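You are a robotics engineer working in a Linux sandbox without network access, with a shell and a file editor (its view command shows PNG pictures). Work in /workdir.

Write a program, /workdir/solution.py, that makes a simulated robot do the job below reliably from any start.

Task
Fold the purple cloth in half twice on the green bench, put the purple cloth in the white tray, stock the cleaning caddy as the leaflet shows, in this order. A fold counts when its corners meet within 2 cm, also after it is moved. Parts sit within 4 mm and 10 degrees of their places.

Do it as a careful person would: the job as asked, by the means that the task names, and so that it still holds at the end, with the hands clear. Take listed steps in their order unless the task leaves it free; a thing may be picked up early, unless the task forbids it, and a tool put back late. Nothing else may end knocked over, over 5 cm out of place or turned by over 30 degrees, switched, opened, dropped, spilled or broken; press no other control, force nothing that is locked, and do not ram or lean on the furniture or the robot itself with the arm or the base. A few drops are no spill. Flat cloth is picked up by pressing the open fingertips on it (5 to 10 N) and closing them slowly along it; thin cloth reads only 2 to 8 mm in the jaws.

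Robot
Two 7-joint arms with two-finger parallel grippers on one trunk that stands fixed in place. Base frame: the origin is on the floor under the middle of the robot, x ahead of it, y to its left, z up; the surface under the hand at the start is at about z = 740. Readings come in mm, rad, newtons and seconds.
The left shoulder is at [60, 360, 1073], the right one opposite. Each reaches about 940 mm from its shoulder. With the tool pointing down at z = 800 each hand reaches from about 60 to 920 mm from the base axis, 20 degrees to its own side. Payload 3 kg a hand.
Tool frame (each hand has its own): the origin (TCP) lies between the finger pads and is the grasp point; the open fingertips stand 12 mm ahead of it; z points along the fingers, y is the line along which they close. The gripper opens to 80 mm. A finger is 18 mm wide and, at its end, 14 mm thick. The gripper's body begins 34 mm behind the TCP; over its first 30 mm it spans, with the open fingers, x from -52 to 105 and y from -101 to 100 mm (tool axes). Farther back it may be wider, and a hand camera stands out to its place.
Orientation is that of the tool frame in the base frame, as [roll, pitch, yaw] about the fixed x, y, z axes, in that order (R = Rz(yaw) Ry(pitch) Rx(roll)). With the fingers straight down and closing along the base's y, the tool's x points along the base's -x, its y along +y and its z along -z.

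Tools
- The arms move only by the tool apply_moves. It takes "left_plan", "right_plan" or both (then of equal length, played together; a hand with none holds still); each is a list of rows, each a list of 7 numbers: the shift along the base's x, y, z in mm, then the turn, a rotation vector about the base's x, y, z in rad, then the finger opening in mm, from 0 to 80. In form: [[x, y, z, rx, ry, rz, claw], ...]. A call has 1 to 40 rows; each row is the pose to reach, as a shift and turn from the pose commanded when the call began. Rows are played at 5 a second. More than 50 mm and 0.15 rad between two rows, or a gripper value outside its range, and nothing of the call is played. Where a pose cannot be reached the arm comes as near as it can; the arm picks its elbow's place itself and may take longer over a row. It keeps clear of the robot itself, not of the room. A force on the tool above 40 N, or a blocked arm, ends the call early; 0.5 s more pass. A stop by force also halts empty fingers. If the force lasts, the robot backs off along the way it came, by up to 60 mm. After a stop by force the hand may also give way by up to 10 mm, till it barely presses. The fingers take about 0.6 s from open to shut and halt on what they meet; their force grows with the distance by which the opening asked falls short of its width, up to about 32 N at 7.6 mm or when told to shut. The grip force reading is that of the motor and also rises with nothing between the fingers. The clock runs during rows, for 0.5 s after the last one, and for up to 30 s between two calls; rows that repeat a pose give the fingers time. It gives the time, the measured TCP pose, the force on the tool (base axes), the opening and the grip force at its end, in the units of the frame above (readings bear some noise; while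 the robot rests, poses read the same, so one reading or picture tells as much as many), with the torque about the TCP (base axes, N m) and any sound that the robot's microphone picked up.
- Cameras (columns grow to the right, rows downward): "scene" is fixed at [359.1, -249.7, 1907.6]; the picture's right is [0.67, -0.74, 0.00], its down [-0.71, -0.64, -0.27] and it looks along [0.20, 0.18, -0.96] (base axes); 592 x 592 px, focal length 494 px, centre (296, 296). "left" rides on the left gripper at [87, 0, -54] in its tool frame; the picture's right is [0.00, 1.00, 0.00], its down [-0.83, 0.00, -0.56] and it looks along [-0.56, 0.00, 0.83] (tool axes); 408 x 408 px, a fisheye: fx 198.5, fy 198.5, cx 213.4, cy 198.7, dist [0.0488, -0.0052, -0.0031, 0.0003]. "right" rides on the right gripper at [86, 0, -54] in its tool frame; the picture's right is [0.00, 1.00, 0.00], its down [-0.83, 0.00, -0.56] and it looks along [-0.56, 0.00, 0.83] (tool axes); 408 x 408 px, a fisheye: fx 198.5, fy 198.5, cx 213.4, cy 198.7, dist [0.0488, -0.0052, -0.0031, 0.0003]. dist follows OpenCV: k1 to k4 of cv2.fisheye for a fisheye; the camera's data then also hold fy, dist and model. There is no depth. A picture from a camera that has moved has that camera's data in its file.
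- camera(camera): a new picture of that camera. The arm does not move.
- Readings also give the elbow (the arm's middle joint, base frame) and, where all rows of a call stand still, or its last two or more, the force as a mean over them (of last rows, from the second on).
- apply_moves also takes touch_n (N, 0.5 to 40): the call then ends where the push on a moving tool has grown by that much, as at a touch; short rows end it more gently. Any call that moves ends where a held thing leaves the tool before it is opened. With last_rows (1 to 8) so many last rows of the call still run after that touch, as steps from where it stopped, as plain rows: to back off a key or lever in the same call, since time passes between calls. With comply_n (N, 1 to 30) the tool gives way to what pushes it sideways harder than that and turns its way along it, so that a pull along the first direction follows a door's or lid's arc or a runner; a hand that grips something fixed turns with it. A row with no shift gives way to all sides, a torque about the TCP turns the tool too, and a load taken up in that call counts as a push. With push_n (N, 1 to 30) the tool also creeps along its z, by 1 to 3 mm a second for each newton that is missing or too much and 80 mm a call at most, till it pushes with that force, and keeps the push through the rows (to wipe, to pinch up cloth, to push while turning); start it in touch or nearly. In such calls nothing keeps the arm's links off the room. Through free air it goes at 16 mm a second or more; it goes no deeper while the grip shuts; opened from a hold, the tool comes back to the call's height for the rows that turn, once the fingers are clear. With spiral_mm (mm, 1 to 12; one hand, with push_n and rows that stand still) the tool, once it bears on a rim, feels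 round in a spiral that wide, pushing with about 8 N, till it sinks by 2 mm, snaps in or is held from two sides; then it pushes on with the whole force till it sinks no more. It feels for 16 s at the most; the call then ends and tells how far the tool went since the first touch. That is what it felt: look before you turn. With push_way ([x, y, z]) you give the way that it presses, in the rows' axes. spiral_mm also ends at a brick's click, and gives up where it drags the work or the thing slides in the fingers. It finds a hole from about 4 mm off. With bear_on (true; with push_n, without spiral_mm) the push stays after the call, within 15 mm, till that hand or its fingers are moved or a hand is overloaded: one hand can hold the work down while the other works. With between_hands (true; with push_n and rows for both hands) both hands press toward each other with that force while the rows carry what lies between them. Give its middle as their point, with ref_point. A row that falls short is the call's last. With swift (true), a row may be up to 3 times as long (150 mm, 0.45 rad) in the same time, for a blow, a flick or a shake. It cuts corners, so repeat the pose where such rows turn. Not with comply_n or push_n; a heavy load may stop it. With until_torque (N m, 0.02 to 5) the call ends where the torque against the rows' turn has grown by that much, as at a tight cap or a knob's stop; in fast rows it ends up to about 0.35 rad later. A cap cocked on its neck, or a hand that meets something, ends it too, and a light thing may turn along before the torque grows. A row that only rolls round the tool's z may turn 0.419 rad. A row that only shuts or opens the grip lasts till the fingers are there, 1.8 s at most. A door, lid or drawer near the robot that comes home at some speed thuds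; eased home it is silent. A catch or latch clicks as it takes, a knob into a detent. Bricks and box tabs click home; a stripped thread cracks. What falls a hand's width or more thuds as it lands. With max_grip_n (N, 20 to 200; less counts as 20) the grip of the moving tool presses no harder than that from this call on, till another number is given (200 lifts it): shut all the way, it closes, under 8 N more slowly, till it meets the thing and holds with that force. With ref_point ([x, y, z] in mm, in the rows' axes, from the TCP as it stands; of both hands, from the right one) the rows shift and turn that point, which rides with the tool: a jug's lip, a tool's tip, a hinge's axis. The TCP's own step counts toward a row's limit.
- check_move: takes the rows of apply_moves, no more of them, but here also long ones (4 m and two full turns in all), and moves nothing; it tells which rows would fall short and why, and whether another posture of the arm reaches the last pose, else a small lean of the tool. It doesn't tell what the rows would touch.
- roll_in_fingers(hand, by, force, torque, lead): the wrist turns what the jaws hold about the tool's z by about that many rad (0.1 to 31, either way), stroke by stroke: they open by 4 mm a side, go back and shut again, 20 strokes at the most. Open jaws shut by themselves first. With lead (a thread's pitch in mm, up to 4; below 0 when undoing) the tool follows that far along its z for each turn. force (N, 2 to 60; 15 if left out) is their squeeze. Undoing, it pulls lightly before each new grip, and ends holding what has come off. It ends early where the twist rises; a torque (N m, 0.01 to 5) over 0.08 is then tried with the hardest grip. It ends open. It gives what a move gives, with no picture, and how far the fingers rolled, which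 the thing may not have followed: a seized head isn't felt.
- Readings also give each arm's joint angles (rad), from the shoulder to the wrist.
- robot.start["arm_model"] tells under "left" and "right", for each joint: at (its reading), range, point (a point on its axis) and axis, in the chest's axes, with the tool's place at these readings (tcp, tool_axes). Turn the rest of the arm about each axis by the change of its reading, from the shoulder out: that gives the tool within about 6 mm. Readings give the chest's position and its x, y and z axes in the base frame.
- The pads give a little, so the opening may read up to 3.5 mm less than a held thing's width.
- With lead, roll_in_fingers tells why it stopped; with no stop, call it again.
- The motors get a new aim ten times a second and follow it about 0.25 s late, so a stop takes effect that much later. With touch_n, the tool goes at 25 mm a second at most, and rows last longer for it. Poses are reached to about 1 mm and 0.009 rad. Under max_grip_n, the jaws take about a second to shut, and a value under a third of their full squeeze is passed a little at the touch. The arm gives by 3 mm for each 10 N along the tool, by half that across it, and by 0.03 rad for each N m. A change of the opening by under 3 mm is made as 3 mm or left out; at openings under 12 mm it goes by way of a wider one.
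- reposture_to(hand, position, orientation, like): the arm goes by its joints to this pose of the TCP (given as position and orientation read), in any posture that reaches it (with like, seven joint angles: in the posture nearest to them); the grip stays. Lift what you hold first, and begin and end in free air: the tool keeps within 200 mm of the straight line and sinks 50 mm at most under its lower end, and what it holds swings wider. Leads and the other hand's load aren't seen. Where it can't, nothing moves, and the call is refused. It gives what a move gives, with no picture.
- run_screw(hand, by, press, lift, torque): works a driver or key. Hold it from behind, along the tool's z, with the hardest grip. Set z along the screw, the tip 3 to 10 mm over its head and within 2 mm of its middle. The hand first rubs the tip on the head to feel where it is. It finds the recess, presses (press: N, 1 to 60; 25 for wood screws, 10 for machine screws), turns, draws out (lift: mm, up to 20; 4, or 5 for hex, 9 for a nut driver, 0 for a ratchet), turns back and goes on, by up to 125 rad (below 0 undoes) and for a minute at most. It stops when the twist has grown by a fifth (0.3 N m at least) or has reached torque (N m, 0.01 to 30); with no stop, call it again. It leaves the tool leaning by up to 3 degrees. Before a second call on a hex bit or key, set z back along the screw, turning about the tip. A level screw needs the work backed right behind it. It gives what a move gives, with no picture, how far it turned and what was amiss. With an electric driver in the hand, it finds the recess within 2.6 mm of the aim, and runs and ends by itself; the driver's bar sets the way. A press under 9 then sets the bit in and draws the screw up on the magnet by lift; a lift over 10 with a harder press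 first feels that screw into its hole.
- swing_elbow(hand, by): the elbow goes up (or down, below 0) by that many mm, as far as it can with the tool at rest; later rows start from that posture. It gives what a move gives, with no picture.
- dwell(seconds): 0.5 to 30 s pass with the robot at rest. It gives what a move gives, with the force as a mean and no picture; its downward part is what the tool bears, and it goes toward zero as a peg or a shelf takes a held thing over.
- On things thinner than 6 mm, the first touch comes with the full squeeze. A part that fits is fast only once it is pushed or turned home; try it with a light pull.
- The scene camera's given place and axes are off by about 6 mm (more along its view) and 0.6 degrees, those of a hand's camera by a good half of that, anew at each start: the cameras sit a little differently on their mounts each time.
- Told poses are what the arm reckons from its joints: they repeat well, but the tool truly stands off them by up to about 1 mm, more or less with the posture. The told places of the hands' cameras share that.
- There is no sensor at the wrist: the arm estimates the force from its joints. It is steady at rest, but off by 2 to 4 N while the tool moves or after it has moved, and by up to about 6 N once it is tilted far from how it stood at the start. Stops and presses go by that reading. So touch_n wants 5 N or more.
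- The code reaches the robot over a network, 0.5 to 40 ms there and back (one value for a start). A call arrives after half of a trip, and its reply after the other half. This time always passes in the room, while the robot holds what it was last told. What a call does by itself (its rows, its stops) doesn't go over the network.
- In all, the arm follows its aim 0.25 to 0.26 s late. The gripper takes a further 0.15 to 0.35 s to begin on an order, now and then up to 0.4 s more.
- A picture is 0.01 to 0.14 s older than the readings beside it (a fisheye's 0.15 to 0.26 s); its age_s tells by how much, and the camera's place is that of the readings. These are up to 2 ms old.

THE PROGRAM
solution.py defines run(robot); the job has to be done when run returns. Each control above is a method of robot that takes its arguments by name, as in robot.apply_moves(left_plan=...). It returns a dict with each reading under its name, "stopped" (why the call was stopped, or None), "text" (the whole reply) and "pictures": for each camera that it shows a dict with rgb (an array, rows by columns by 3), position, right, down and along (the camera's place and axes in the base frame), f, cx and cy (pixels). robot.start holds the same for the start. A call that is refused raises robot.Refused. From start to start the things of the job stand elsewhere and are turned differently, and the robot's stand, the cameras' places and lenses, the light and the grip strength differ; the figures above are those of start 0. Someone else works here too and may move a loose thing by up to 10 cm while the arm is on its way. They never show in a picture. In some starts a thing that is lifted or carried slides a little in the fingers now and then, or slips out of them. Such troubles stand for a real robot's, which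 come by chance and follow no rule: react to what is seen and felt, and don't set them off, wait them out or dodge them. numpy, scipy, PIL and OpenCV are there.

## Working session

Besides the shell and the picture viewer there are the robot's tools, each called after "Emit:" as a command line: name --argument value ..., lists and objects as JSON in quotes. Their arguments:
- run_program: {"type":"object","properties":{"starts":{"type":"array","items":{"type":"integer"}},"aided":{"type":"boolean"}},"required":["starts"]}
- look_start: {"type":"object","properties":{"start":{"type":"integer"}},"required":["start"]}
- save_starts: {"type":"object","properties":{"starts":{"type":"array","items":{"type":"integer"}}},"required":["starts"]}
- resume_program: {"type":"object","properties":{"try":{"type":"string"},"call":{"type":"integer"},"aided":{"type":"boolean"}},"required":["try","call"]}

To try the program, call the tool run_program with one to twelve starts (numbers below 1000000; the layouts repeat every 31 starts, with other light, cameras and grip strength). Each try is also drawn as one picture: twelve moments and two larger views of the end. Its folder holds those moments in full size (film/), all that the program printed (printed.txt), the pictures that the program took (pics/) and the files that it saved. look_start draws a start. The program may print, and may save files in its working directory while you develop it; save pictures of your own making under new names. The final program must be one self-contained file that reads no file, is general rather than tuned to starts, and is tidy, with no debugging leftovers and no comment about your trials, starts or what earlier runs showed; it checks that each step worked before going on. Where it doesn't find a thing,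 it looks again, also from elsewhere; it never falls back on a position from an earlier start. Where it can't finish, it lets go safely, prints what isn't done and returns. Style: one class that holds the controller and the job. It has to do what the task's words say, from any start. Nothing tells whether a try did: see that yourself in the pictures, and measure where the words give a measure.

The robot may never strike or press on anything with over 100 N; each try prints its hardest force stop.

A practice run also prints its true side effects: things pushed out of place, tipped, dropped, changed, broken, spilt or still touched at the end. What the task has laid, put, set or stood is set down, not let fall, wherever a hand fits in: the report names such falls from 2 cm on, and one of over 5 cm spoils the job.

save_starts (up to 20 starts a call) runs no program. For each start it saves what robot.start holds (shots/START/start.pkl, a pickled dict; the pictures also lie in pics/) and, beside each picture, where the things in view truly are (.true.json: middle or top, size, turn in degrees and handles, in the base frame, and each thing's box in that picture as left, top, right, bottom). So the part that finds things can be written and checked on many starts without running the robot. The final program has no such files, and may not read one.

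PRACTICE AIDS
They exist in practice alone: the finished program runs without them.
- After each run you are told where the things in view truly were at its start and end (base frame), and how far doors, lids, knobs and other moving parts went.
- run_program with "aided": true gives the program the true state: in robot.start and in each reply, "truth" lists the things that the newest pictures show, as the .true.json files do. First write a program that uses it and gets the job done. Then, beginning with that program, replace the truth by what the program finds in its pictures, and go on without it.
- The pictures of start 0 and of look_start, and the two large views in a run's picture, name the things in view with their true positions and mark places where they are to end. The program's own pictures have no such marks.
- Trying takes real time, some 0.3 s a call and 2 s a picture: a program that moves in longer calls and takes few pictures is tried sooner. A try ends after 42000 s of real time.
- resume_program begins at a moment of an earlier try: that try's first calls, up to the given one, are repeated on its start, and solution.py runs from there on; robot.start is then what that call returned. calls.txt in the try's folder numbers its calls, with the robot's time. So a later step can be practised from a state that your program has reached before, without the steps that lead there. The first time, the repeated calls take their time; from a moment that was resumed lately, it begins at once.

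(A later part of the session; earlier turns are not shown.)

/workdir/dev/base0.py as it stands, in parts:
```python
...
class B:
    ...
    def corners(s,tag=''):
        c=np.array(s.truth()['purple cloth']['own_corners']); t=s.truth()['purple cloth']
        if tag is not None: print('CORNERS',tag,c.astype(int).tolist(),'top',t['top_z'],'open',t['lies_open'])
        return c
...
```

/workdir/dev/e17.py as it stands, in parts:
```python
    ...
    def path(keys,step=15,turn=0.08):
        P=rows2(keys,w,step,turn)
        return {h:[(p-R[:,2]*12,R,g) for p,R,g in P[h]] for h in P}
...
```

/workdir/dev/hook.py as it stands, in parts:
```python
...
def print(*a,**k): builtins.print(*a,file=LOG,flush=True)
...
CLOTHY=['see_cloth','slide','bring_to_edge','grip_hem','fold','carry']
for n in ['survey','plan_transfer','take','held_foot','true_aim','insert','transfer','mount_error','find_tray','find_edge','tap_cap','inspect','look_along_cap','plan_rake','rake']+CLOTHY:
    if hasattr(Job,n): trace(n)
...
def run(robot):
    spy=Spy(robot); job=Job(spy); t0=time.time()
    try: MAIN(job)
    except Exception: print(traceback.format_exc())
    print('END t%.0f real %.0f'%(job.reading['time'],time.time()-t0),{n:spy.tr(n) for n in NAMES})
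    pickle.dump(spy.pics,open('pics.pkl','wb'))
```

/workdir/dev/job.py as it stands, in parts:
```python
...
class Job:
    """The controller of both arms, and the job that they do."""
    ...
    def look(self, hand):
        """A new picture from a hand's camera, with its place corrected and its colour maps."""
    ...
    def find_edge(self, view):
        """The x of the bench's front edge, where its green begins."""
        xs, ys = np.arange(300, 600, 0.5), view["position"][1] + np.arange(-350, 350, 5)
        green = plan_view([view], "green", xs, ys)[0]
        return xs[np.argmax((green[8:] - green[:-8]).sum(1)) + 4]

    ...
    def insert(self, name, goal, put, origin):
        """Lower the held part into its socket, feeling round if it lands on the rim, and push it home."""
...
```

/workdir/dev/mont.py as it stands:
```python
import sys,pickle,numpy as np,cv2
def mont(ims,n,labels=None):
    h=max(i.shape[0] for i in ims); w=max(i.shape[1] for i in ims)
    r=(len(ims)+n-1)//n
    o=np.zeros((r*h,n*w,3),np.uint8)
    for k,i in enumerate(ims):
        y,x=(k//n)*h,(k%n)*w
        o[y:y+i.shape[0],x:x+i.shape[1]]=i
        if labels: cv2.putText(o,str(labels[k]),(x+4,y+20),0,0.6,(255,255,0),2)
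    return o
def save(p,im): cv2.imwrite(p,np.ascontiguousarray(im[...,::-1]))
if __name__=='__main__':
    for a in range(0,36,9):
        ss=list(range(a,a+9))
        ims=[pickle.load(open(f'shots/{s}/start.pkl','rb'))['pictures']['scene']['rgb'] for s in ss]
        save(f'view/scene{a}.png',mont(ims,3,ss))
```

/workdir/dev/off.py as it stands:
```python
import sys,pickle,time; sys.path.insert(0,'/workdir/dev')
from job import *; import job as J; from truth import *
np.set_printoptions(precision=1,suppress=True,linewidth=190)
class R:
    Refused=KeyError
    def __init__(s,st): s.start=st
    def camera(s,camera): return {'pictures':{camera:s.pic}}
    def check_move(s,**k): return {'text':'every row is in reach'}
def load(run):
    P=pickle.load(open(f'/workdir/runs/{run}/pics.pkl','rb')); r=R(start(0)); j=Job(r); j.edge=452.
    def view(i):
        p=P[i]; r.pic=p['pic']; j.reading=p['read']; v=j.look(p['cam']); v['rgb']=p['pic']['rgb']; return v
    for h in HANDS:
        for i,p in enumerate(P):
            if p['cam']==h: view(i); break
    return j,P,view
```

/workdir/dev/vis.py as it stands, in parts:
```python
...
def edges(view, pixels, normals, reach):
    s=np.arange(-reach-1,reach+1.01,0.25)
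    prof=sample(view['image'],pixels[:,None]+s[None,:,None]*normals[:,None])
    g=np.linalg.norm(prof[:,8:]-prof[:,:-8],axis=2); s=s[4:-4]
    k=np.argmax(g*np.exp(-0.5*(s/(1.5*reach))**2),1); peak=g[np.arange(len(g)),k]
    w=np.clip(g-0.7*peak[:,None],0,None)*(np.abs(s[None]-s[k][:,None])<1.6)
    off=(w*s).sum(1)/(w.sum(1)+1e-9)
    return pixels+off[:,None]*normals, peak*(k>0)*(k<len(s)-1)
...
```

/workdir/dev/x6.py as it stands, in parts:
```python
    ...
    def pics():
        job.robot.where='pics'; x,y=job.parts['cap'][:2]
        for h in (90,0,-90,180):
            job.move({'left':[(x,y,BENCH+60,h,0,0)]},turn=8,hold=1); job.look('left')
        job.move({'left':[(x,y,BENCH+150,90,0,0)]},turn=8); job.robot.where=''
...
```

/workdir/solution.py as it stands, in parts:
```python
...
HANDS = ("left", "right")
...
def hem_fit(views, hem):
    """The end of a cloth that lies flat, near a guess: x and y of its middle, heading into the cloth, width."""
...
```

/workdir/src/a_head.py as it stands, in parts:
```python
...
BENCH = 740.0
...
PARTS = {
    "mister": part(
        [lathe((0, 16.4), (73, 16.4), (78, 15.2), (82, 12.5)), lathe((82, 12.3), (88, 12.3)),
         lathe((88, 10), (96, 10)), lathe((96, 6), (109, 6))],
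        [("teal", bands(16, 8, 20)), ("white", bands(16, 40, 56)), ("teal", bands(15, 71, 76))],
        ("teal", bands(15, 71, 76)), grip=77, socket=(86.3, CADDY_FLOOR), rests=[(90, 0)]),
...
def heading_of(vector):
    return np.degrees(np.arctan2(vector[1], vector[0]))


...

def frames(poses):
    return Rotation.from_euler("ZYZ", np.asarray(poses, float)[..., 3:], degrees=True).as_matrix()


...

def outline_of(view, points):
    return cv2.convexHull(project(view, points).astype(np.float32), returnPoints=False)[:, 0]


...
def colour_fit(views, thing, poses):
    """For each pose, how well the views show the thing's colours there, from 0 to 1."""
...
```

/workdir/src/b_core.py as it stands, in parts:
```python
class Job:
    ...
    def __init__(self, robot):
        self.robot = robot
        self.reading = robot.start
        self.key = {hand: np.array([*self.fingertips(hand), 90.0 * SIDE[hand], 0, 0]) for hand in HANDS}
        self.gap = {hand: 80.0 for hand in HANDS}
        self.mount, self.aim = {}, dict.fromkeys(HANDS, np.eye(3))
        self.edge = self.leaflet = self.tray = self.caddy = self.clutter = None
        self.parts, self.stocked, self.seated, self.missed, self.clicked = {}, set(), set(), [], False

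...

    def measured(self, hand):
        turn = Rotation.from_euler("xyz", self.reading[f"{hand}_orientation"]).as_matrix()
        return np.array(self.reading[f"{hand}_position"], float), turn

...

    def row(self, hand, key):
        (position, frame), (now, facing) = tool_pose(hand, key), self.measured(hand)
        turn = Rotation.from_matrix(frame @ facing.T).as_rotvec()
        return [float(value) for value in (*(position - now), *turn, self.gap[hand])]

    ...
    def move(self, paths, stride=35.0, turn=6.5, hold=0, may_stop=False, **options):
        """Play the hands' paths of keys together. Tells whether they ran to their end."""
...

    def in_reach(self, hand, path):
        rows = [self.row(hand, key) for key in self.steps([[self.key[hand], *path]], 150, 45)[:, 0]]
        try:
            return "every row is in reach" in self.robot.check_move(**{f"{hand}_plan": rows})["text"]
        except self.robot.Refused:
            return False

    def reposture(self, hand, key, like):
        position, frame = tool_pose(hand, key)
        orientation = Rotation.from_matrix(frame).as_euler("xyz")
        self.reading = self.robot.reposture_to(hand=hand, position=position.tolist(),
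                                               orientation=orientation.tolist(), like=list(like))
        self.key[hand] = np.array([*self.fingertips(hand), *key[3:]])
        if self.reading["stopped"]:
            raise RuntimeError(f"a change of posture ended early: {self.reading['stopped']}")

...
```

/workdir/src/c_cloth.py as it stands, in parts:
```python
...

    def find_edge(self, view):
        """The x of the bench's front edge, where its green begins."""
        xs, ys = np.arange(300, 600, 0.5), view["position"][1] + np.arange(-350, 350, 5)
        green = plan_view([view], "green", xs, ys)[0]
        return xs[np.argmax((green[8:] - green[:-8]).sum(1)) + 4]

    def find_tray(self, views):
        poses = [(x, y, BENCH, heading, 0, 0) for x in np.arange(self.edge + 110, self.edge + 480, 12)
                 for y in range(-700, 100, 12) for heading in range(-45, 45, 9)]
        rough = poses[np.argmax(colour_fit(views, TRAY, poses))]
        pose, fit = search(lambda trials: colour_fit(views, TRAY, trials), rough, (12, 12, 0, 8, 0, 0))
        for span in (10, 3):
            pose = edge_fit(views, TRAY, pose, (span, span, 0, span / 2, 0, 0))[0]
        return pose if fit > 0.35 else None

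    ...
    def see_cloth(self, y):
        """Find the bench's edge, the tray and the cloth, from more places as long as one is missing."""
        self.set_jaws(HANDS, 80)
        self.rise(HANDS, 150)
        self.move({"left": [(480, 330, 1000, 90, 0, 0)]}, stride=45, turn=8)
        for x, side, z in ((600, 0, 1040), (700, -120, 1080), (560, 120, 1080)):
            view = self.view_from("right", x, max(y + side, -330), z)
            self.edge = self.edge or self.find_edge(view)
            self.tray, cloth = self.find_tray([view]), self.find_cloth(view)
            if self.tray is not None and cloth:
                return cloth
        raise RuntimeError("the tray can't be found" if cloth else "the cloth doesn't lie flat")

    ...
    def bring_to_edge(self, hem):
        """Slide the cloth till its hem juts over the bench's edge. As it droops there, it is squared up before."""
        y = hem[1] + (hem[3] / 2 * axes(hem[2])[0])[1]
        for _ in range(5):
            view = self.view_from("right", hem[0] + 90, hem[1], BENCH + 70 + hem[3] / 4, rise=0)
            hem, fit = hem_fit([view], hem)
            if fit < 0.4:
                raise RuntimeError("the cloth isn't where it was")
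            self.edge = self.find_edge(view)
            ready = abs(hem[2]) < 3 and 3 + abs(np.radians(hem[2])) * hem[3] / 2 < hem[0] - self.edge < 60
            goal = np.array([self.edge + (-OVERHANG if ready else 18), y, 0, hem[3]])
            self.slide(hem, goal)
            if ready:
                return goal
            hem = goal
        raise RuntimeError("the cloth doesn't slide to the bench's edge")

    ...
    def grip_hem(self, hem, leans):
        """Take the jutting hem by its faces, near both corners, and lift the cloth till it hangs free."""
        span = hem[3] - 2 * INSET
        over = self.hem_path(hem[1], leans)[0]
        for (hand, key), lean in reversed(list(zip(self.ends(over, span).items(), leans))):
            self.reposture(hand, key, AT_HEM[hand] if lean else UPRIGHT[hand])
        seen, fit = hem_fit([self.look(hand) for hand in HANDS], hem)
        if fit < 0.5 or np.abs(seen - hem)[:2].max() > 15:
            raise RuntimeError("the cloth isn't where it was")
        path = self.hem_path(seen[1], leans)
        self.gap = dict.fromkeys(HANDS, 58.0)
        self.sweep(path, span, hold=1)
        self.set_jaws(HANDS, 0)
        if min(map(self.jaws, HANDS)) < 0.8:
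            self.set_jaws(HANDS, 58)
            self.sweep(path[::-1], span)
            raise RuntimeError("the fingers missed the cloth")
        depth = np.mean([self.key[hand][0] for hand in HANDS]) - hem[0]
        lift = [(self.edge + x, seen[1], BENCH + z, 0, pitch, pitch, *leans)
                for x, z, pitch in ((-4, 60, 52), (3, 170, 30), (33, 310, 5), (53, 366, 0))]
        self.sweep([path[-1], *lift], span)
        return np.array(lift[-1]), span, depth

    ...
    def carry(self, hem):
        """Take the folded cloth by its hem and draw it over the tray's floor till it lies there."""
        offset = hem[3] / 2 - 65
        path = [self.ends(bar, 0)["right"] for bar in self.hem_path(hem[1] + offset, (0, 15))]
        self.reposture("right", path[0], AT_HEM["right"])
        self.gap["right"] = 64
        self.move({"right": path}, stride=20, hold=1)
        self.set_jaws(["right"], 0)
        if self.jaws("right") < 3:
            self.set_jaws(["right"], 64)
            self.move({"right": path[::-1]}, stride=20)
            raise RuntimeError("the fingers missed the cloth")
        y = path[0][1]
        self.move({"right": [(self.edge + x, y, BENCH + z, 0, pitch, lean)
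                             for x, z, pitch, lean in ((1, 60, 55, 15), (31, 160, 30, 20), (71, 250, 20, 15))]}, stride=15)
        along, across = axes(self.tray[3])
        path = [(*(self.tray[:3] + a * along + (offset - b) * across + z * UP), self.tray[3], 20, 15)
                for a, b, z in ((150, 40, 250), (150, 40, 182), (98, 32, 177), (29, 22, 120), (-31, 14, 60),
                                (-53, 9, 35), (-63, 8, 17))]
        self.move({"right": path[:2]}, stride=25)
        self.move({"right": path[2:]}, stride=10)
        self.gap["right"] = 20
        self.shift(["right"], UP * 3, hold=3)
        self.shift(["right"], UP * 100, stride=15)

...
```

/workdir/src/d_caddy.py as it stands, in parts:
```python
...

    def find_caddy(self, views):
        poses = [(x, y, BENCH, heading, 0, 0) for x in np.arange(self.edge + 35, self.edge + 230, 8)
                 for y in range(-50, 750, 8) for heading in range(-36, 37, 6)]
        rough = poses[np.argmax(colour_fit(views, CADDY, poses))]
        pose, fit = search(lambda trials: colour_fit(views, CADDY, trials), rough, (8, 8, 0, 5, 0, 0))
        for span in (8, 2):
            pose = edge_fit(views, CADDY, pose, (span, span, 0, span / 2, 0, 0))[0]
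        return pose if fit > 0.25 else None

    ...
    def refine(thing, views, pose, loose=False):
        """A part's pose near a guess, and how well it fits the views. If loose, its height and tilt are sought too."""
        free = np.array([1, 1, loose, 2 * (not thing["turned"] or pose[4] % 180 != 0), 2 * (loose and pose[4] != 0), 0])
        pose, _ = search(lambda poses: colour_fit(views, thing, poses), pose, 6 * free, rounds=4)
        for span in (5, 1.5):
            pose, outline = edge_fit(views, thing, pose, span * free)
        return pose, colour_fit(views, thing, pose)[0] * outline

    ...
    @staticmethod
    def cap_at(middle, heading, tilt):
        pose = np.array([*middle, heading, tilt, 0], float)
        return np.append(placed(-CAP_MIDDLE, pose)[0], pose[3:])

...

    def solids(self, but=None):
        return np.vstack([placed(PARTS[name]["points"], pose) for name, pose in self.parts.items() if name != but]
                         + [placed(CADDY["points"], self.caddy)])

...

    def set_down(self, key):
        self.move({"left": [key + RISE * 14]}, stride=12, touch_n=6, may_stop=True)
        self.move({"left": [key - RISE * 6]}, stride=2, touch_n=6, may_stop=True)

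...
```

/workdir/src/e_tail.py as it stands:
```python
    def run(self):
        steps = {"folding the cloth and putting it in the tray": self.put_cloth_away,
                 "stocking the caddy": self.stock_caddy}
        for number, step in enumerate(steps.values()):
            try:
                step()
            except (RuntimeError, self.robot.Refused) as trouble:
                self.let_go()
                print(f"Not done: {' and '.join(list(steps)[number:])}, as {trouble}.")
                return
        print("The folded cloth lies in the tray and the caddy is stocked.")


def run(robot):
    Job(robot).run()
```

```bash
cd /workdir && head -34 runs/079_start204/log.txt | cut -c1-220; for d in runs/07[0-3]_start* runs/06*_start*; do [ -f $d/log.txt ] && echo -n "$(basename $d): " && grep find_edge $d/log.txt | awk '{printf "%s ",$4}' && echo; done | grep -v ': $' | head -60
```

```text
#4 t6 mount_error  [ 6.5  1.3 -4.8]
#4 t6 find_edge  453.0
#4 t6 find_tray  [ 645.1 -472.5  740.    -0.5    0.     0. ] | true ([643.0, -473.0, 744.0], -90.0)
#4 t6 see_cloth  [[491.2 -88.2   7.3 349.1] 350.11] | true ('[[463 91 741] [508 -261 741] [862 -212 741] [818 131 741]]', 749.0, 1.0) jaws 80.0 80.0
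#6 t8 find_edge  451.5
#11 t16 slide  None | true ('[[461 108 741] [479 -247 741] [835 -223 741] [815 124 741]]', 750.0, 1.0) jaws 80.0 80.0
#13 t17 find_edge  450.5
#18 t25 slide  None | true ('[[428 114 735] [431 -243 733] [785 -236 741] [783 111 741]]', 750.0, 0.99) jaws 80.0 80.0
#18 t25 bring_to_edge  [430.5 -66.1   0.  348.7] | true ('[[428 114 735] [431 -243 733] [785 -236 741] [783 111 741]]', 750.0, 0.99) jaws 80.0 80.0
   repost right [ 470.5 -218.4  900.     0.     0.    20. ] [0.45, 0.02, -0.02, 2.49, -0.43, 0.83, -0.82]
   repost left [470.5  86.3 900.    0.    0.    0. ] [-0.27, 0.14, 0.84, 2.41, -0.17, 0.64, -0.86]
#21 t31 mount_error  [ 0.6 -0.3 -2.1]
   tail [430.5 -66.1   0.  348.7] -> [433.2 -65.    0.6 356. ] 1.78
#25 t42 grip_hem  [[ 503.5  -65.  1106.     0.     0.     0.     0.    15. ] 304.75 16.08] | true ('[[502 112 1122] [504 -241 1122] [500 -241 763] [491 106 763]]', 1122.0, 0.07) jaws 2.0 2.0
   tail [619.5 -30.  -90.  348.7] -> [610.2 -40.  -89.1 358.5] 0.94
   tail [610.2 -40.  -89.1 348.7] -> [613.6 -40.3 -88.5 353.4] 1.58
#35 t66 fold  [613.6 -40.3 -88.5 353.4] | true ('[[435 -37 742] [791 -25 743] [791 -31 741] [439 -40 741]]', 754.0, 0.51, 'gap 5 6') jaws 30.0 30.0
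#40 t78 find_tray  [ 645.3 -474.2  740.    -0.5    0.     0. ] | true ([643.0, -473.0, 744.0], -90.0)
#40 t78 see_cloth  [[ 440.5 -128.7    1.7  175.9] 353.76] | true ('[[435 -37 742] [791 -25 743] [791 -31 741] [439 -40 741]]', 754.0, 0.51, 'gap 5 6') jaws 79.8 79.8
#42 t80 find_edge  450.5
#47 t88 slide  None | true ('[[457 -38 743] [806 -25 743] [807 -30 741] [460 -41 741]]', 752.0, 0.51, 'gap 5 5') jaws 79.8 79.8
#49 t89 find_edge  451.5
#54 t96 slide  None | true ('[[429 -35 737] [786 -38 743] [786 -43 741] [432 -37 736]]', 751.0, 0.51, 'gap 4 5') jaws 79.8 79.8
#54 t96 bring_to_edge  [ 431.5 -126.     0.   175.3] | true ('[[429 -35 737] [786 -38 743] [786 -43 741] [432 -37 736]]', 751.0, 0.51, 'gap 4 5') jaws 79.8 79.8
   repost right [ 471.5 -191.7  900.     0.     0.    20. ] [0.57, 0.05, -0.08, 2.45, -0.41, 0.85, -0.78]
   repost left [471.5 -60.4 900.    0.    0.  -24. ] [-0.59, 1.02, 1.33, 2.2, -1.15, 0.67, -0.17]
   tail [ 431.5 -126.     0.   175.3] -> [ 428.8 -124.1   -0.2  173.6] 1.72
   #60 t110 ['stopped in row 3 (right hand): the force on the tool passed its limit at 40 N (the readings are from after the stop)'] ('l', [437.3, -54.8, 752.4], [4.8, -0.4, 0.4], 2.5) ('r', [436.3, -185.7, 750.3], [-2.2
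#61 t114 grip_hem  [[ 504.5 -124.1 1106.     0.     0.     0.   -18.    15. ] 131.32 15.32] | true ('[[505 -35 1124] [518 -39 769] [510 -44 766] [504 -38 1121]]', 1125.0, 0.04, 'gap 4 10') jaws 2.8 2.5
   tail [ 469.5 -126.     0.   175.3] -> [ 479.4 -119.8   -1.4  175.4] 1.67
   tail [ 479.4 -119.8   -1.4  175.3] -> [ 480.2 -119.6   -1.   177.9] 1.84
#71 t134 fold  [ 480.2 -119.6   -1.   177.9] | true ('[[471 -29 745] [482 -30 741] [480 -37 742] [471 -33 743]]', 759.0, 0.26, 'GAP 12') jaws 29.8 29.5
#76 t145 find_tray  [ 644.4 -471.6  740.    -0.1    0.     0. ] | true ([643.0, -473.0, 744.0], -90.0)
#76 t145 see_cloth  [[ 472.  -120.4   -1.7  177.4] 178.02] | true ('[[471 -29 745] [482 -30 741] [480 -37 742] [471 -33 743]]', 759.0, 0.26, 'GAP 12') jaws 79.8 80.0
070_start1: 447.0 447.0 446.5 446.5 446.5 446.0 
070_start11: 445.0 446.5 447.0 447.0 447.5 446.5 
070_start29: 445.5 445.5 446.5 446.5 446.0 446.5 
070_start3: 449.0 449.0 449.0 448.5 449.0 449.0 448.5 
070_start30: 448.5 448.0 448.0 448.0 448.0 447.5 
070_start6: 449.5 448.5 448.0 448.5 448.5 448.0 
071_start1: 447.0 447.0 446.5 446.5 447.0 446.0 
071_start11: 445.0 446.5 446.5 447.0 447.0 446.5 
071_start29: 445.5 446.0 446.5 446.0 446.0 446.5 
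071_start3: 449.0 449.0 449.0 448.5 449.0 448.5 
071_start30: 448.5 448.0 448.0 448.0 448.0 447.5 
071_start6: 449.5 448.5 448.0 448.5 448.5 448.5 
073_start11: 445.0 446.5 447.0 447.0 447.0 447.0 
073_start17: 446.0 446.5 447.0 446.0 446.0 446.0 446.0 
073_start20: 449.0 448.0 448.5 447.5 448.5 448.0 
073_start29: 445.5 445.5 446.5 446.5 446.0 444.5 
073_start3: 449.0 449.5 448.5 448.5 449.0 448.5 
073_start6: 449.5 448.5 448.5 448.5 448.5 448.5 
068_start11: 446.0 446.5 446.5 447.0 447.0 446.5 
068_start14: 447.5 447.5 447.5 448.0 448.5 448.0 
068_start24: 449.5 449.0 448.5 448.0 449.0 448.0 
068_start25: 447.5 448.0 447.0 447.0 447.5 446.5 
068_start26: 448.5 446.5 445.5 447.0 446.5 446.5 
068_start27: 446.5 446.5 447.0 447.5 447.5 447.5 
068_start28: 450.0 448.5 448.5 448.0 448.5 447.5 448.0 447.5 448.0 
068_start7: 448.0 447.5 447.5 447.5 448.0 447.0 
069_start1: 447.0 446.5 447.0 446.5 447.0 446.0 
069_start11: 446.0 447.0 446.5 447.5 446.5 447.0 
069_start2: 448.5 448.5 448.0 448.0 448.5 448.0 448.5 
069_start29: 445.5 446.0 446.5 447.0 446.0 446.5 
069_start3: 449.0 448.5 449.0 448.5 449.0 448.5 
069_start30: 448.5 448.0 447.5 448.0 448.0 447.5 
```

```bash
cd /workdir && cat dev/t24.py | head -40; cat > dev/t48.py <<'E'
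import sys,glob,pickle,re
sys.path.insert(0,'dev')
from job import *
class R:
    def __init__(s,p): s.p=p; s.start=p['read']
    def camera(s,camera): return {'pictures':{camera:s.p['pic']}}
seen=set(); E=[]
for d in sorted(glob.glob('runs/0[5-7]*_start*'),reverse=True):
    st=d.split('start')[1]
    try: P=pickle.load(open(d+'/pics.pkl','rb'))
    except Exception: continue
    if st in seen or not any(p['where']=='grip_hem' for p in P): continue
    seen.add(st)
    job=Job(R(P[0])); out=[]; last=None
    for p in P:
        if p['where'] not in('see_cloth','bring_to_edge','grip_hem'): continue
        job.robot=R(p); job.reading=p['read']
        if p['where']=='grip_hem' and p['read'][p['cam']+'_position'][2]>960: continue
        v=job.look(p['cam']); e=job.find_edge(v)-447
        if p['where']=='bring_to_edge': last=e
        if p['where']=='grip_hem':
            if p['cam']=='left': l=e
            else: out.append((last,l,e))
    print(d,out,flush=True); E+=out
E=np.array(E); print(E.mean(0),E.std(0),np.abs(E).max(0)); 
for w in ((1,1,1),(1,1,0),(0,1,1),(1,2,1)):
    m=E@np.array(w)/sum(w); print(w,m.mean(),m.std(),m.min(),m.max())
E
timeout 550 python dev/t48.py
```

```text
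from off import *
from mont import *
run=sys.argv[1]; P=pickle.load(open(f'/workdir/runs/{run}/pics.pkl','rb')); ims=[];names=[]
for c in map(int,sys.argv[2:]):
    p=min(P,key=lambda p:abs(p['call']-c)); ims.append(np.clip(p['pic']['rgb'][::-1,::-1]*1.3,0,255).astype(np.uint8).copy()); names.append(str(p['call']))
save('/workdir/view/a.png',mont(ims,3,names))
runs/079_start204 [(np.float64(3.5), np.float64(1.5), np.float64(3.5)), (np.float64(4.5), np.float64(1.0), np.float64(4.0))]
runs/075_start9 [(np.float64(1.5), np.float64(1.5), np.float64(1.5)), (np.float64(1.5), np.float64(2.0), np.float64(2.0))]
runs/075_start5 [(np.float64(1.5), np.float64(2.5), np.float64(2.0)), (np.float64(1.5), np.float64(0.5), np.float64(3.0))]
runs/075_start3 [(np.float64(2.0), np.float64(2.0), np.float64(1.0)), (np.float64(2.0), np.float64(0.5), np.float64(1.5))]
runs/075_start22 [(np.float64(1.0), np.float64(0.5), np.float64(2.0)), (np.float64(1.0), np.float64(0.0), np.float64(3.0))]
runs/075_start17 [(np.float64(-1.0), np.float64(1.0), np.float64(2.0)), (np.float64(-0.5), np.float64(0.5), np.float64(2.5))]
runs/075_start13 [(np.float64(2.5), np.float64(1.0), np.float64(4.0)), (np.float64(2.5), np.float64(0.5), np.float64(4.0))]
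runs/073_start6 [(np.float64(1.5), np.float64(0.5), np.float64(2.0)), (np.float64(1.5), np.float64(-0.5), np.float64(2.5))]
runs/073_start29 [(np.float64(-0.5), np.float64(0.5), np.float64(2.0)), (np.float64(-1.0), np.float64(-0.5), np.float64(2.5))]
runs/073_start20 [(np.float64(1.5), np.float64(1.0), np.float64(2.0)), (np.float64(1.5), np.float64(-0.5), np.float64(3.0))]
runs/073_start11 [(np.float64(0.0), np.float64(-0.5), np.float64(1.5)), (np.float64(0.0), np.float64(-0.5), np.float64(2.0))]
runs/071_start30 [(np.float64(1.0), np.float64(-0.5), np.float64(3.0)), (np.float64(1.0), np.float64(-1.5), np.float64(4.0))]
runs/071_start1 [(np.float64(-0.5), np.float64(0.0), np.float64(0.0)), (np.float64(0.0), np.float64(-0.5), np.float64(1.0))]
runs/069_start2 [(np.float64(1.0), np.float64(1.0), np.float64(1.5)), (np.float64(1.5), np.float64(0.0), np.float64(1.5))]
runs/068_start7 [(np.float64(0.5), np.float64(0.0), np.float64(2.0)), (np.float64(1.0), np.float64(-0.5), np.float64(3.0))]
runs/068_start28 [(np.float64(1.5), np.float64(0.0), np.float64(3.0)), (np.float64(1.0), np.float64(-1.5), np.float64(3.5))]
runs/068_start27 [(np.float64(0.0), np.float64(1.5), np.float64(2.5)), (np.float64(0.5), np.float64(0.5), np.float64(3.0))]
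runs/068_start26 [(np.float64(-1.5), np.float64(1.0), np.float64(1.0)), (np.float64(-0.5), np.float64(0.0), np.float64(1.0))]
runs/068_start25 [(np.float64(0.0), np.float64(0.0), np.float64(0.0)), (np.float64(0.5), np.float64(-0.5), np.float64(0.5))]
runs/068_start24 [(np.float64(1.5), np.float64(-0.5), np.float64(0.5)), (np.float64(2.0), np.float64(-1.0), np.float64(1.5))]
runs/068_start14 [(np.float64(0.5), np.float64(1.0), np.float64(1.5)), (np.float64(1.5), np.float64(-0.5), np.float64(2.5))]
runs/056_start23 [(np.float64(1.5), np.float64(0.5), np.float64(1.0)), (np.float64(1.0), np.float64(-0.5), np.float64(2.0))]
runs/056_start21 [(np.float64(1.0), np.float64(1.5), np.float64(1.0)), (np.float64(0.5), np.float64(0.5), np.float64(1.5))]
runs/056_start19 [(np.float64(-0.5), np.float64(0.5), np.float64(-0.5)), (np.float64(0.0), np.float64(0.0), np.float64(-0.5))]
runs/056_start18 [(np.float64(0.5), np.float64(1.0), np.float64(3.0)), (np.float64(1.0), np.float64(-0.5), np.float64(2.5))]
runs/056_start16 [(np.float64(1.0), np.float64(1.5), np.float64(1.0)), (np.float64(1.5), np.float64(0.0), np.float64(1.5))]
runs/056_start15 [(np.float64(1.0), np.float64(0.5), np.float64(1.0)), (np.float64(1.0), np.float64(-0.5), np.float64(1.0))]
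runs/055_start8 [(np.float64(-1.0), np.float64(-0.5), np.float64(3.0)), (np.float64(0.0), np.float64(-1.5), np.float64(4.0))]
runs/055_start4 [(np.float64(0.5), np.float64(1.0), np.float64(2.5)), (np.float64(1.0), np.float64(0.0), np.float64(3.0))]
runs/055_start12 [(np.float64(1.0), np.float64(0.0), np.float64(0.5)), (np.float64(1.0), np.float64(-0.5), np.float64(0.5))]
runs/055_start10 [(np.float64(1.0), np.float64(1.5), np.float64(2.0)), (np.float64(0.5), np.float64(1.0), np.float64(2.5))]
runs/055_start0 [(np.float64(1.5), np.float64(1.0), np.float64(2.5)), (np.float64(1.5), np.float64(0.5), np.float64(3.0))]
[0.890625  0.3046875 2.       ] [1.0287612  0.86429698 1.10750282] [4.5 2.5 4. ]
(1, 1, 1) 1.0651041666666665 0.6690174617671093 -0.16666666666666666 3.1666666666666665
(1, 1, 0) 0.59765625 0.7363566183147521 -0.75 2.75
(0, 1, 1) 1.15234375 0.6711364945642112 -0.25 2.5
(1, 2, 1) 0.875 0.6354593564894611 -0.125 2.625
```

```bash
cd /workdir && python - <<'E'
import re
def sub(f,a,b):
    s=open(f).read(); assert s.count(a)==1,(f,a,s.count(a)); open(f,'w').write(s.replace(a,b))
c='src/c_cloth.py'; b='src/b_core.py'; d='src/d_caddy.py'
sub(c,'''    def find_edge(self, view):
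        """The x of the bench's front edge, where its green begins."""
''','''    def find_edge(self, hand, view):
        """Find the x of the bench's front edge, where its green begins, as the mean of what both hands see."""
''')
sub(c,'''        return xs[np.argmax((green[8:] - green[:-8]).sum(1)) + 4]
''','''        self.edges[hand] = xs[np.argmax((green[8:] - green[:-8]).sum(1)) + 4]
        self.edge = np.mean(list(self.edges.values()))
''')
sub(c,'''            self.edge = self.edge or self.find_edge(view)
''','''            if self.edge is None:
                self.find_edge("right", view)
''')
sub(c,'''            self.edge = self.find_edge(view)
''','''            self.find_edge("right", view)
''')
sub(c,'''        seen, fit = hem_fit([self.look(hand) for hand in HANDS], hem)
        if fit < 0.5 or np.abs(seen - hem)[:2].max() > 15:
            raise RuntimeError("the cloth isn't where it was")
''','''        views = [self.look(hand) for hand in HANDS]
        seen, fit = hem_fit(views, hem)
        if fit < 0.5 or np.abs(seen - hem)[:2].max() > 15:
            raise RuntimeError("the cloth isn't where it was")
        self.find_edge("left", views[0])
''')
sub(b,'''        self.mount, self.aim = {}, dict.fromkeys(HANDS, np.eye(3))
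''','''        self.mount, self.aim, self.edges = {}, dict.fromkeys(HANDS, np.eye(3)), {}
''')
E
bash dev/build.sh; awk 'length>120{print FILENAME": "FNR": "length": "$0}' src/*.py; python -m pyflakes solution.py 2>&1 | head; python -m pycodestyle --max-line-length=120 solution.py 2>&1 | head; sed -n '/def route/,/return None/p' src/d_caddy.py; grep -n "#" solution.py
```

```text
src/c_cloth.py: 31: 121:         heading, width = heading_of(middles[near - 2] - middles[near]), np.linalg.norm(corners[near] - corners[near - 1])
src/c_cloth.py: 174: 123:                              for x, z, pitch, lean in ((1, 60, 55, 15), (31, 160, 30, 20), (71, 250, 20, 15))]}, stride=15)
src/d_caddy.py: 33: 123:         self.aim["left"] = Rotation.from_rotvec(np.cross(ray, places[0] - places[1]) @ frame / (2 * ray @ ray)).as_matrix()
src/d_caddy.py: 88: 121:         found = [self.refine(thing, sorted(views, key=lambda view: -colour_fit([view], thing, pose)[0])[:4], pose, loose)
src/d_caddy.py: 512: 121:             name = next((name for name in PARTS if name not in self.stocked or name == "cap" and not self.clicked), None)
python3.13: No module named pyflakes
python3.13: No module named pycodestyle
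    def route(self, start, goal, room, load=None):
        """The lowest way from one key over to another with room all along, or None."""
        across = np.append(axes(heading_of(goal - start))[1], [0, 0, 0])
        for height, bend in product(range(20, 241, 20), (0, 60, -60)):
            path = np.array([start, start, (start + goal) / 2 + bend * across, goal, goal])
            path[1:4, 0] = np.clip(path[1:4, 0], min(start[0], goal[0]), self.back(start[1]) - 110)
            path[:, 2] = np.maximum(path[:, 2], BENCH + height)
            if all(room(key, load) > 13 for key in [path[0], *self.steps([path], 15, 10)[::-1, 0]]):
                return list(path)
        return None
23:FINGERTIP, WRIST = 12.0, 210.0  # ahead of the TCP and behind it
24:ARM_GIVE = 0.3  # mm for each newton along the tool
28:# The cloth's side; how far its hem juts over the bench's edge to be gripped, and how far from its corners.
31:# Joint angles near which an arm looks down, and near which it can pitch its fingers to a hem.
35:# Hue, half its range and least saturation, in a picture balanced on the bench's green.
92:# The parts in the order of the leaflet.
127:# The gripper in its tool frame: body, camera, stalk, plug, wrist and forearm; then a finger.
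305:    # Motion
411:    # Cameras
457:    # Finding the cloth and the tray
506:    # Folding the cloth
665:    # Finding the caddy and its parts
759:        least = 0.2 if name in ("cap", "brush") else 0.1  # White and yellow are colours of other things too.
866:    # Planning the left hand's grips
986:        goal_tilt = tilt - 67 if name == "cap" and tilt else 0  # So near the bench the hand can't turn by 90.
1024:    # Stocking the caddy
1032:        colour = "not green" if name == "cap" and pose[4] else colour  # Its dark mouth may be what shows.
```

```bash
cd /workdir && python - <<'E'
import ast,collections
src=open('solution.py').read(); t=ast.parse(src)
print([n.name for n in ast.walk(t) if isinstance(n,ast.FunctionDef) and not ast.get_docstring(n)])
names=collections.Counter(n.id for n in ast.walk(t) if isinstance(n,ast.Name) and isinstance(n.ctx,ast.Load))
attrs=collections.Counter(n.attr for n in ast.walk(t) if isinstance(n,ast.Attribute) and isinstance(n.ctx,ast.Load))
for n in ast.walk(t):
    if isinstance(n,ast.FunctionDef) and not names[n.name] and not attrs[n.name]: print('unused def',n.name)
    if isinstance(n,ast.Attribute) and isinstance(n.ctx,ast.Store) and not attrs[n.attr]: print('unused attr',n.attr)
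    if isinstance(n,ast.FunctionDef):
        loads={m.id for m in ast.walk(n) if isinstance(m,ast.Name) and isinstance(m.ctx,ast.Load)}
        for m in ast.walk(n):
            if isinstance(m,ast.Name) and isinstance(m.ctx,ast.Store) and m.id not in loads and m.id!='_': print('unused local',n.name,m.id)
        for a in n.args.args:
            if a.arg not in loads: print('unused arg',n.name,a.arg)
for n in t.body:
    if isinstance(n,ast.Assign):
        for m in ast.walk(n):
            if isinstance(m,ast.Name) and isinstance(m.ctx,ast.Store) and not names[m.id]: print('unused global',m.id)
for k in ['"purple"','"not green"','"rather dark"','"coloured"','"crown"','"rests"','"grip"']: print(k,src.count(k))
E
```

```text
['heading_of', 'frames', 'outline_of', 'run', 'ramp', 'score', 'score', '__init__', 'measured', 'fingertips', 'jaws', 'row', 'shift', 'set_jaws', 'in_reach', 'reposture', 'find_tray', 'find_caddy', 'cap_at', 'solids', 'obstacles', 'set_down', 'run', 'score', 'bars', 'score', 'room', 'clearance', 'score']
unused def __init__
"purple" 3
"not green" 2
"rather dark" 2
"coloured" 3
"crown" 1
"rests" 2
"grip" 3
```

```bash
cd /workdir && python - <<'E'
def sub(f,a,b):
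    s=open(f).read(); assert s.count(a)==1,(f,a,s.count(a)); open(f,'w').write(s.replace(a,b))
def doc(f,head,text):
    ind=' '*(len(head)-len(head.lstrip())+4)
    sub(f,head+'\n',head+'\n'+ind+'"""'+text+'"""\n')
a='src/a_head.py'; c='src/c_cloth.py'; b='src/b_core.py'; d='src/d_caddy.py'; e='src/e_tail.py'
doc(a,'def frames(poses):',"The axes of a pose, or of each of many.")
doc(a,'def outline_of(view, points):',"The indices of the points that bound the others in a picture.")
doc(b,'    def measured(self, hand):',"The TCP and the tool's axes as they are read.")
doc(b,'    def row(self, hand, key):',"The row that takes a hand from where it is to a key.")
doc(b,'    def in_reach(self, hand, path):',"Whether a hand can follow a path of keys from where it is.")
doc(b,'    def reposture(self, hand, key, like):',"Go to a key by the joints, in the posture nearest to the given one.")
doc(c,'    def find_tray(self, views):',"The tray's pose, or None.")
doc(d,'    def find_caddy(self, views):',"The caddy's pose, or None.")
doc(d,'    def cap_at(middle, heading, tilt):',"The pose of the cap with its middle at a place.")
doc(d,'    def solids(self, but=None):',"Points all over the caddy and the parts, but for one.")
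doc(d,'    def set_down(self, key):',"Lower the held part toward a key till it touches.")
doc(e,'    def run(self):',"Do the steps in their order; if one fails, let go and tell what isn't done.")
sub(c,'''        heading, width = heading_of(middles[near - 2] - middles[near]), np.linalg.norm(corners[near] - corners[near - 1])
''','''        heading = heading_of(middles[near - 2] - middles[near])
        width = np.linalg.norm(corners[near] - corners[near - 1])
''')
sub(c,'''        y = path[0][1]
        self.move({"right": [(self.edge + x, y, BENCH + z, 0, pitch, lean)
                             for x, z, pitch, lean in ((1, 60, 55, 15), (31, 160, 30, 20), (71, 250, 20, 15))]}, stride=15)
''','''        lift = [(self.edge + x, path[0][1], BENCH + z, 0, pitch, lean)
                for x, z, pitch, lean in ((1, 60, 55, 15), (31, 160, 30, 20), (71, 250, 20, 15))]
        self.move({"right": lift}, stride=15)
''')
sub(d,'''        self.aim["left"] = Rotation.from_rotvec(np.cross(ray, places[0] - places[1]) @ frame / (2 * ray @ ray)).as_matrix()
''','''        turn = np.cross(ray, places[0] - places[1]) / (2 * ray @ ray)
        self.aim["left"] = Rotation.from_rotvec(turn @ frame).as_matrix()
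''')
sub(d,'''        found = [self.refine(thing, sorted(views, key=lambda view: -colour_fit([view], thing, pose)[0])[:4], pose, loose)
                 for _, pose in sorted(guesses, key=lambda guess: -guess[0])[:4]]
''','''        found = []
        for _, pose in sorted(guesses, key=lambda guess: -guess[0])[:4]:
            clearest = sorted(views, key=lambda view: -colour_fit([view], thing, pose)[0])[:4]
            found.append(self.refine(thing, clearest, pose, loose))
''')
sub(d,'''            name = next((name for name in PARTS if name not in self.stocked or name == "cap" and not self.clicked), None)
            if name is None:
                return
''','''            due = [name for name in PARTS if name not in self.stocked or (name == "cap" and not self.clicked)]
            if not due:
                return
            name = due[0]
''')
sub(e,'except (RuntimeError, self.robot.Refused) as trouble:','except (RuntimeError, ValueError, self.robot.Refused) as trouble:')
E
sed -i "s/'find_tray','find_edge',/'find_tray',/" dev/hook.py
cat >> dev/hook.py <<'E'
_fe=Job.find_edge
def fe(self,hand,view):
    _fe(self,hand,view); print('   edge',self.edges,self.edge)
Job.find_edge=fe
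E
bash dev/build.sh dev; awk 'length>120{print FILENAME": "FNR": "length": "$0}' src/*.py; cat src/e_tail.py
```

```text
    def run(self):
        """Do the steps in their order; if one fails, let go and tell what isn't done."""
        steps = {"folding the cloth and putting it in the tray": self.put_cloth_away,
                 "stocking the caddy": self.stock_caddy}
        for number, step in enumerate(steps.values()):
            try:
                step()
            except (RuntimeError, ValueError, self.robot.Refused) as trouble:
                self.let_go()
                print(f"Not done: {' and '.join(list(steps)[number:])}, as {trouble}.")
                return
        print("The folded cloth lies in the tray and the caddy is stocked.")


def run(robot):
    Job(robot).run()
```

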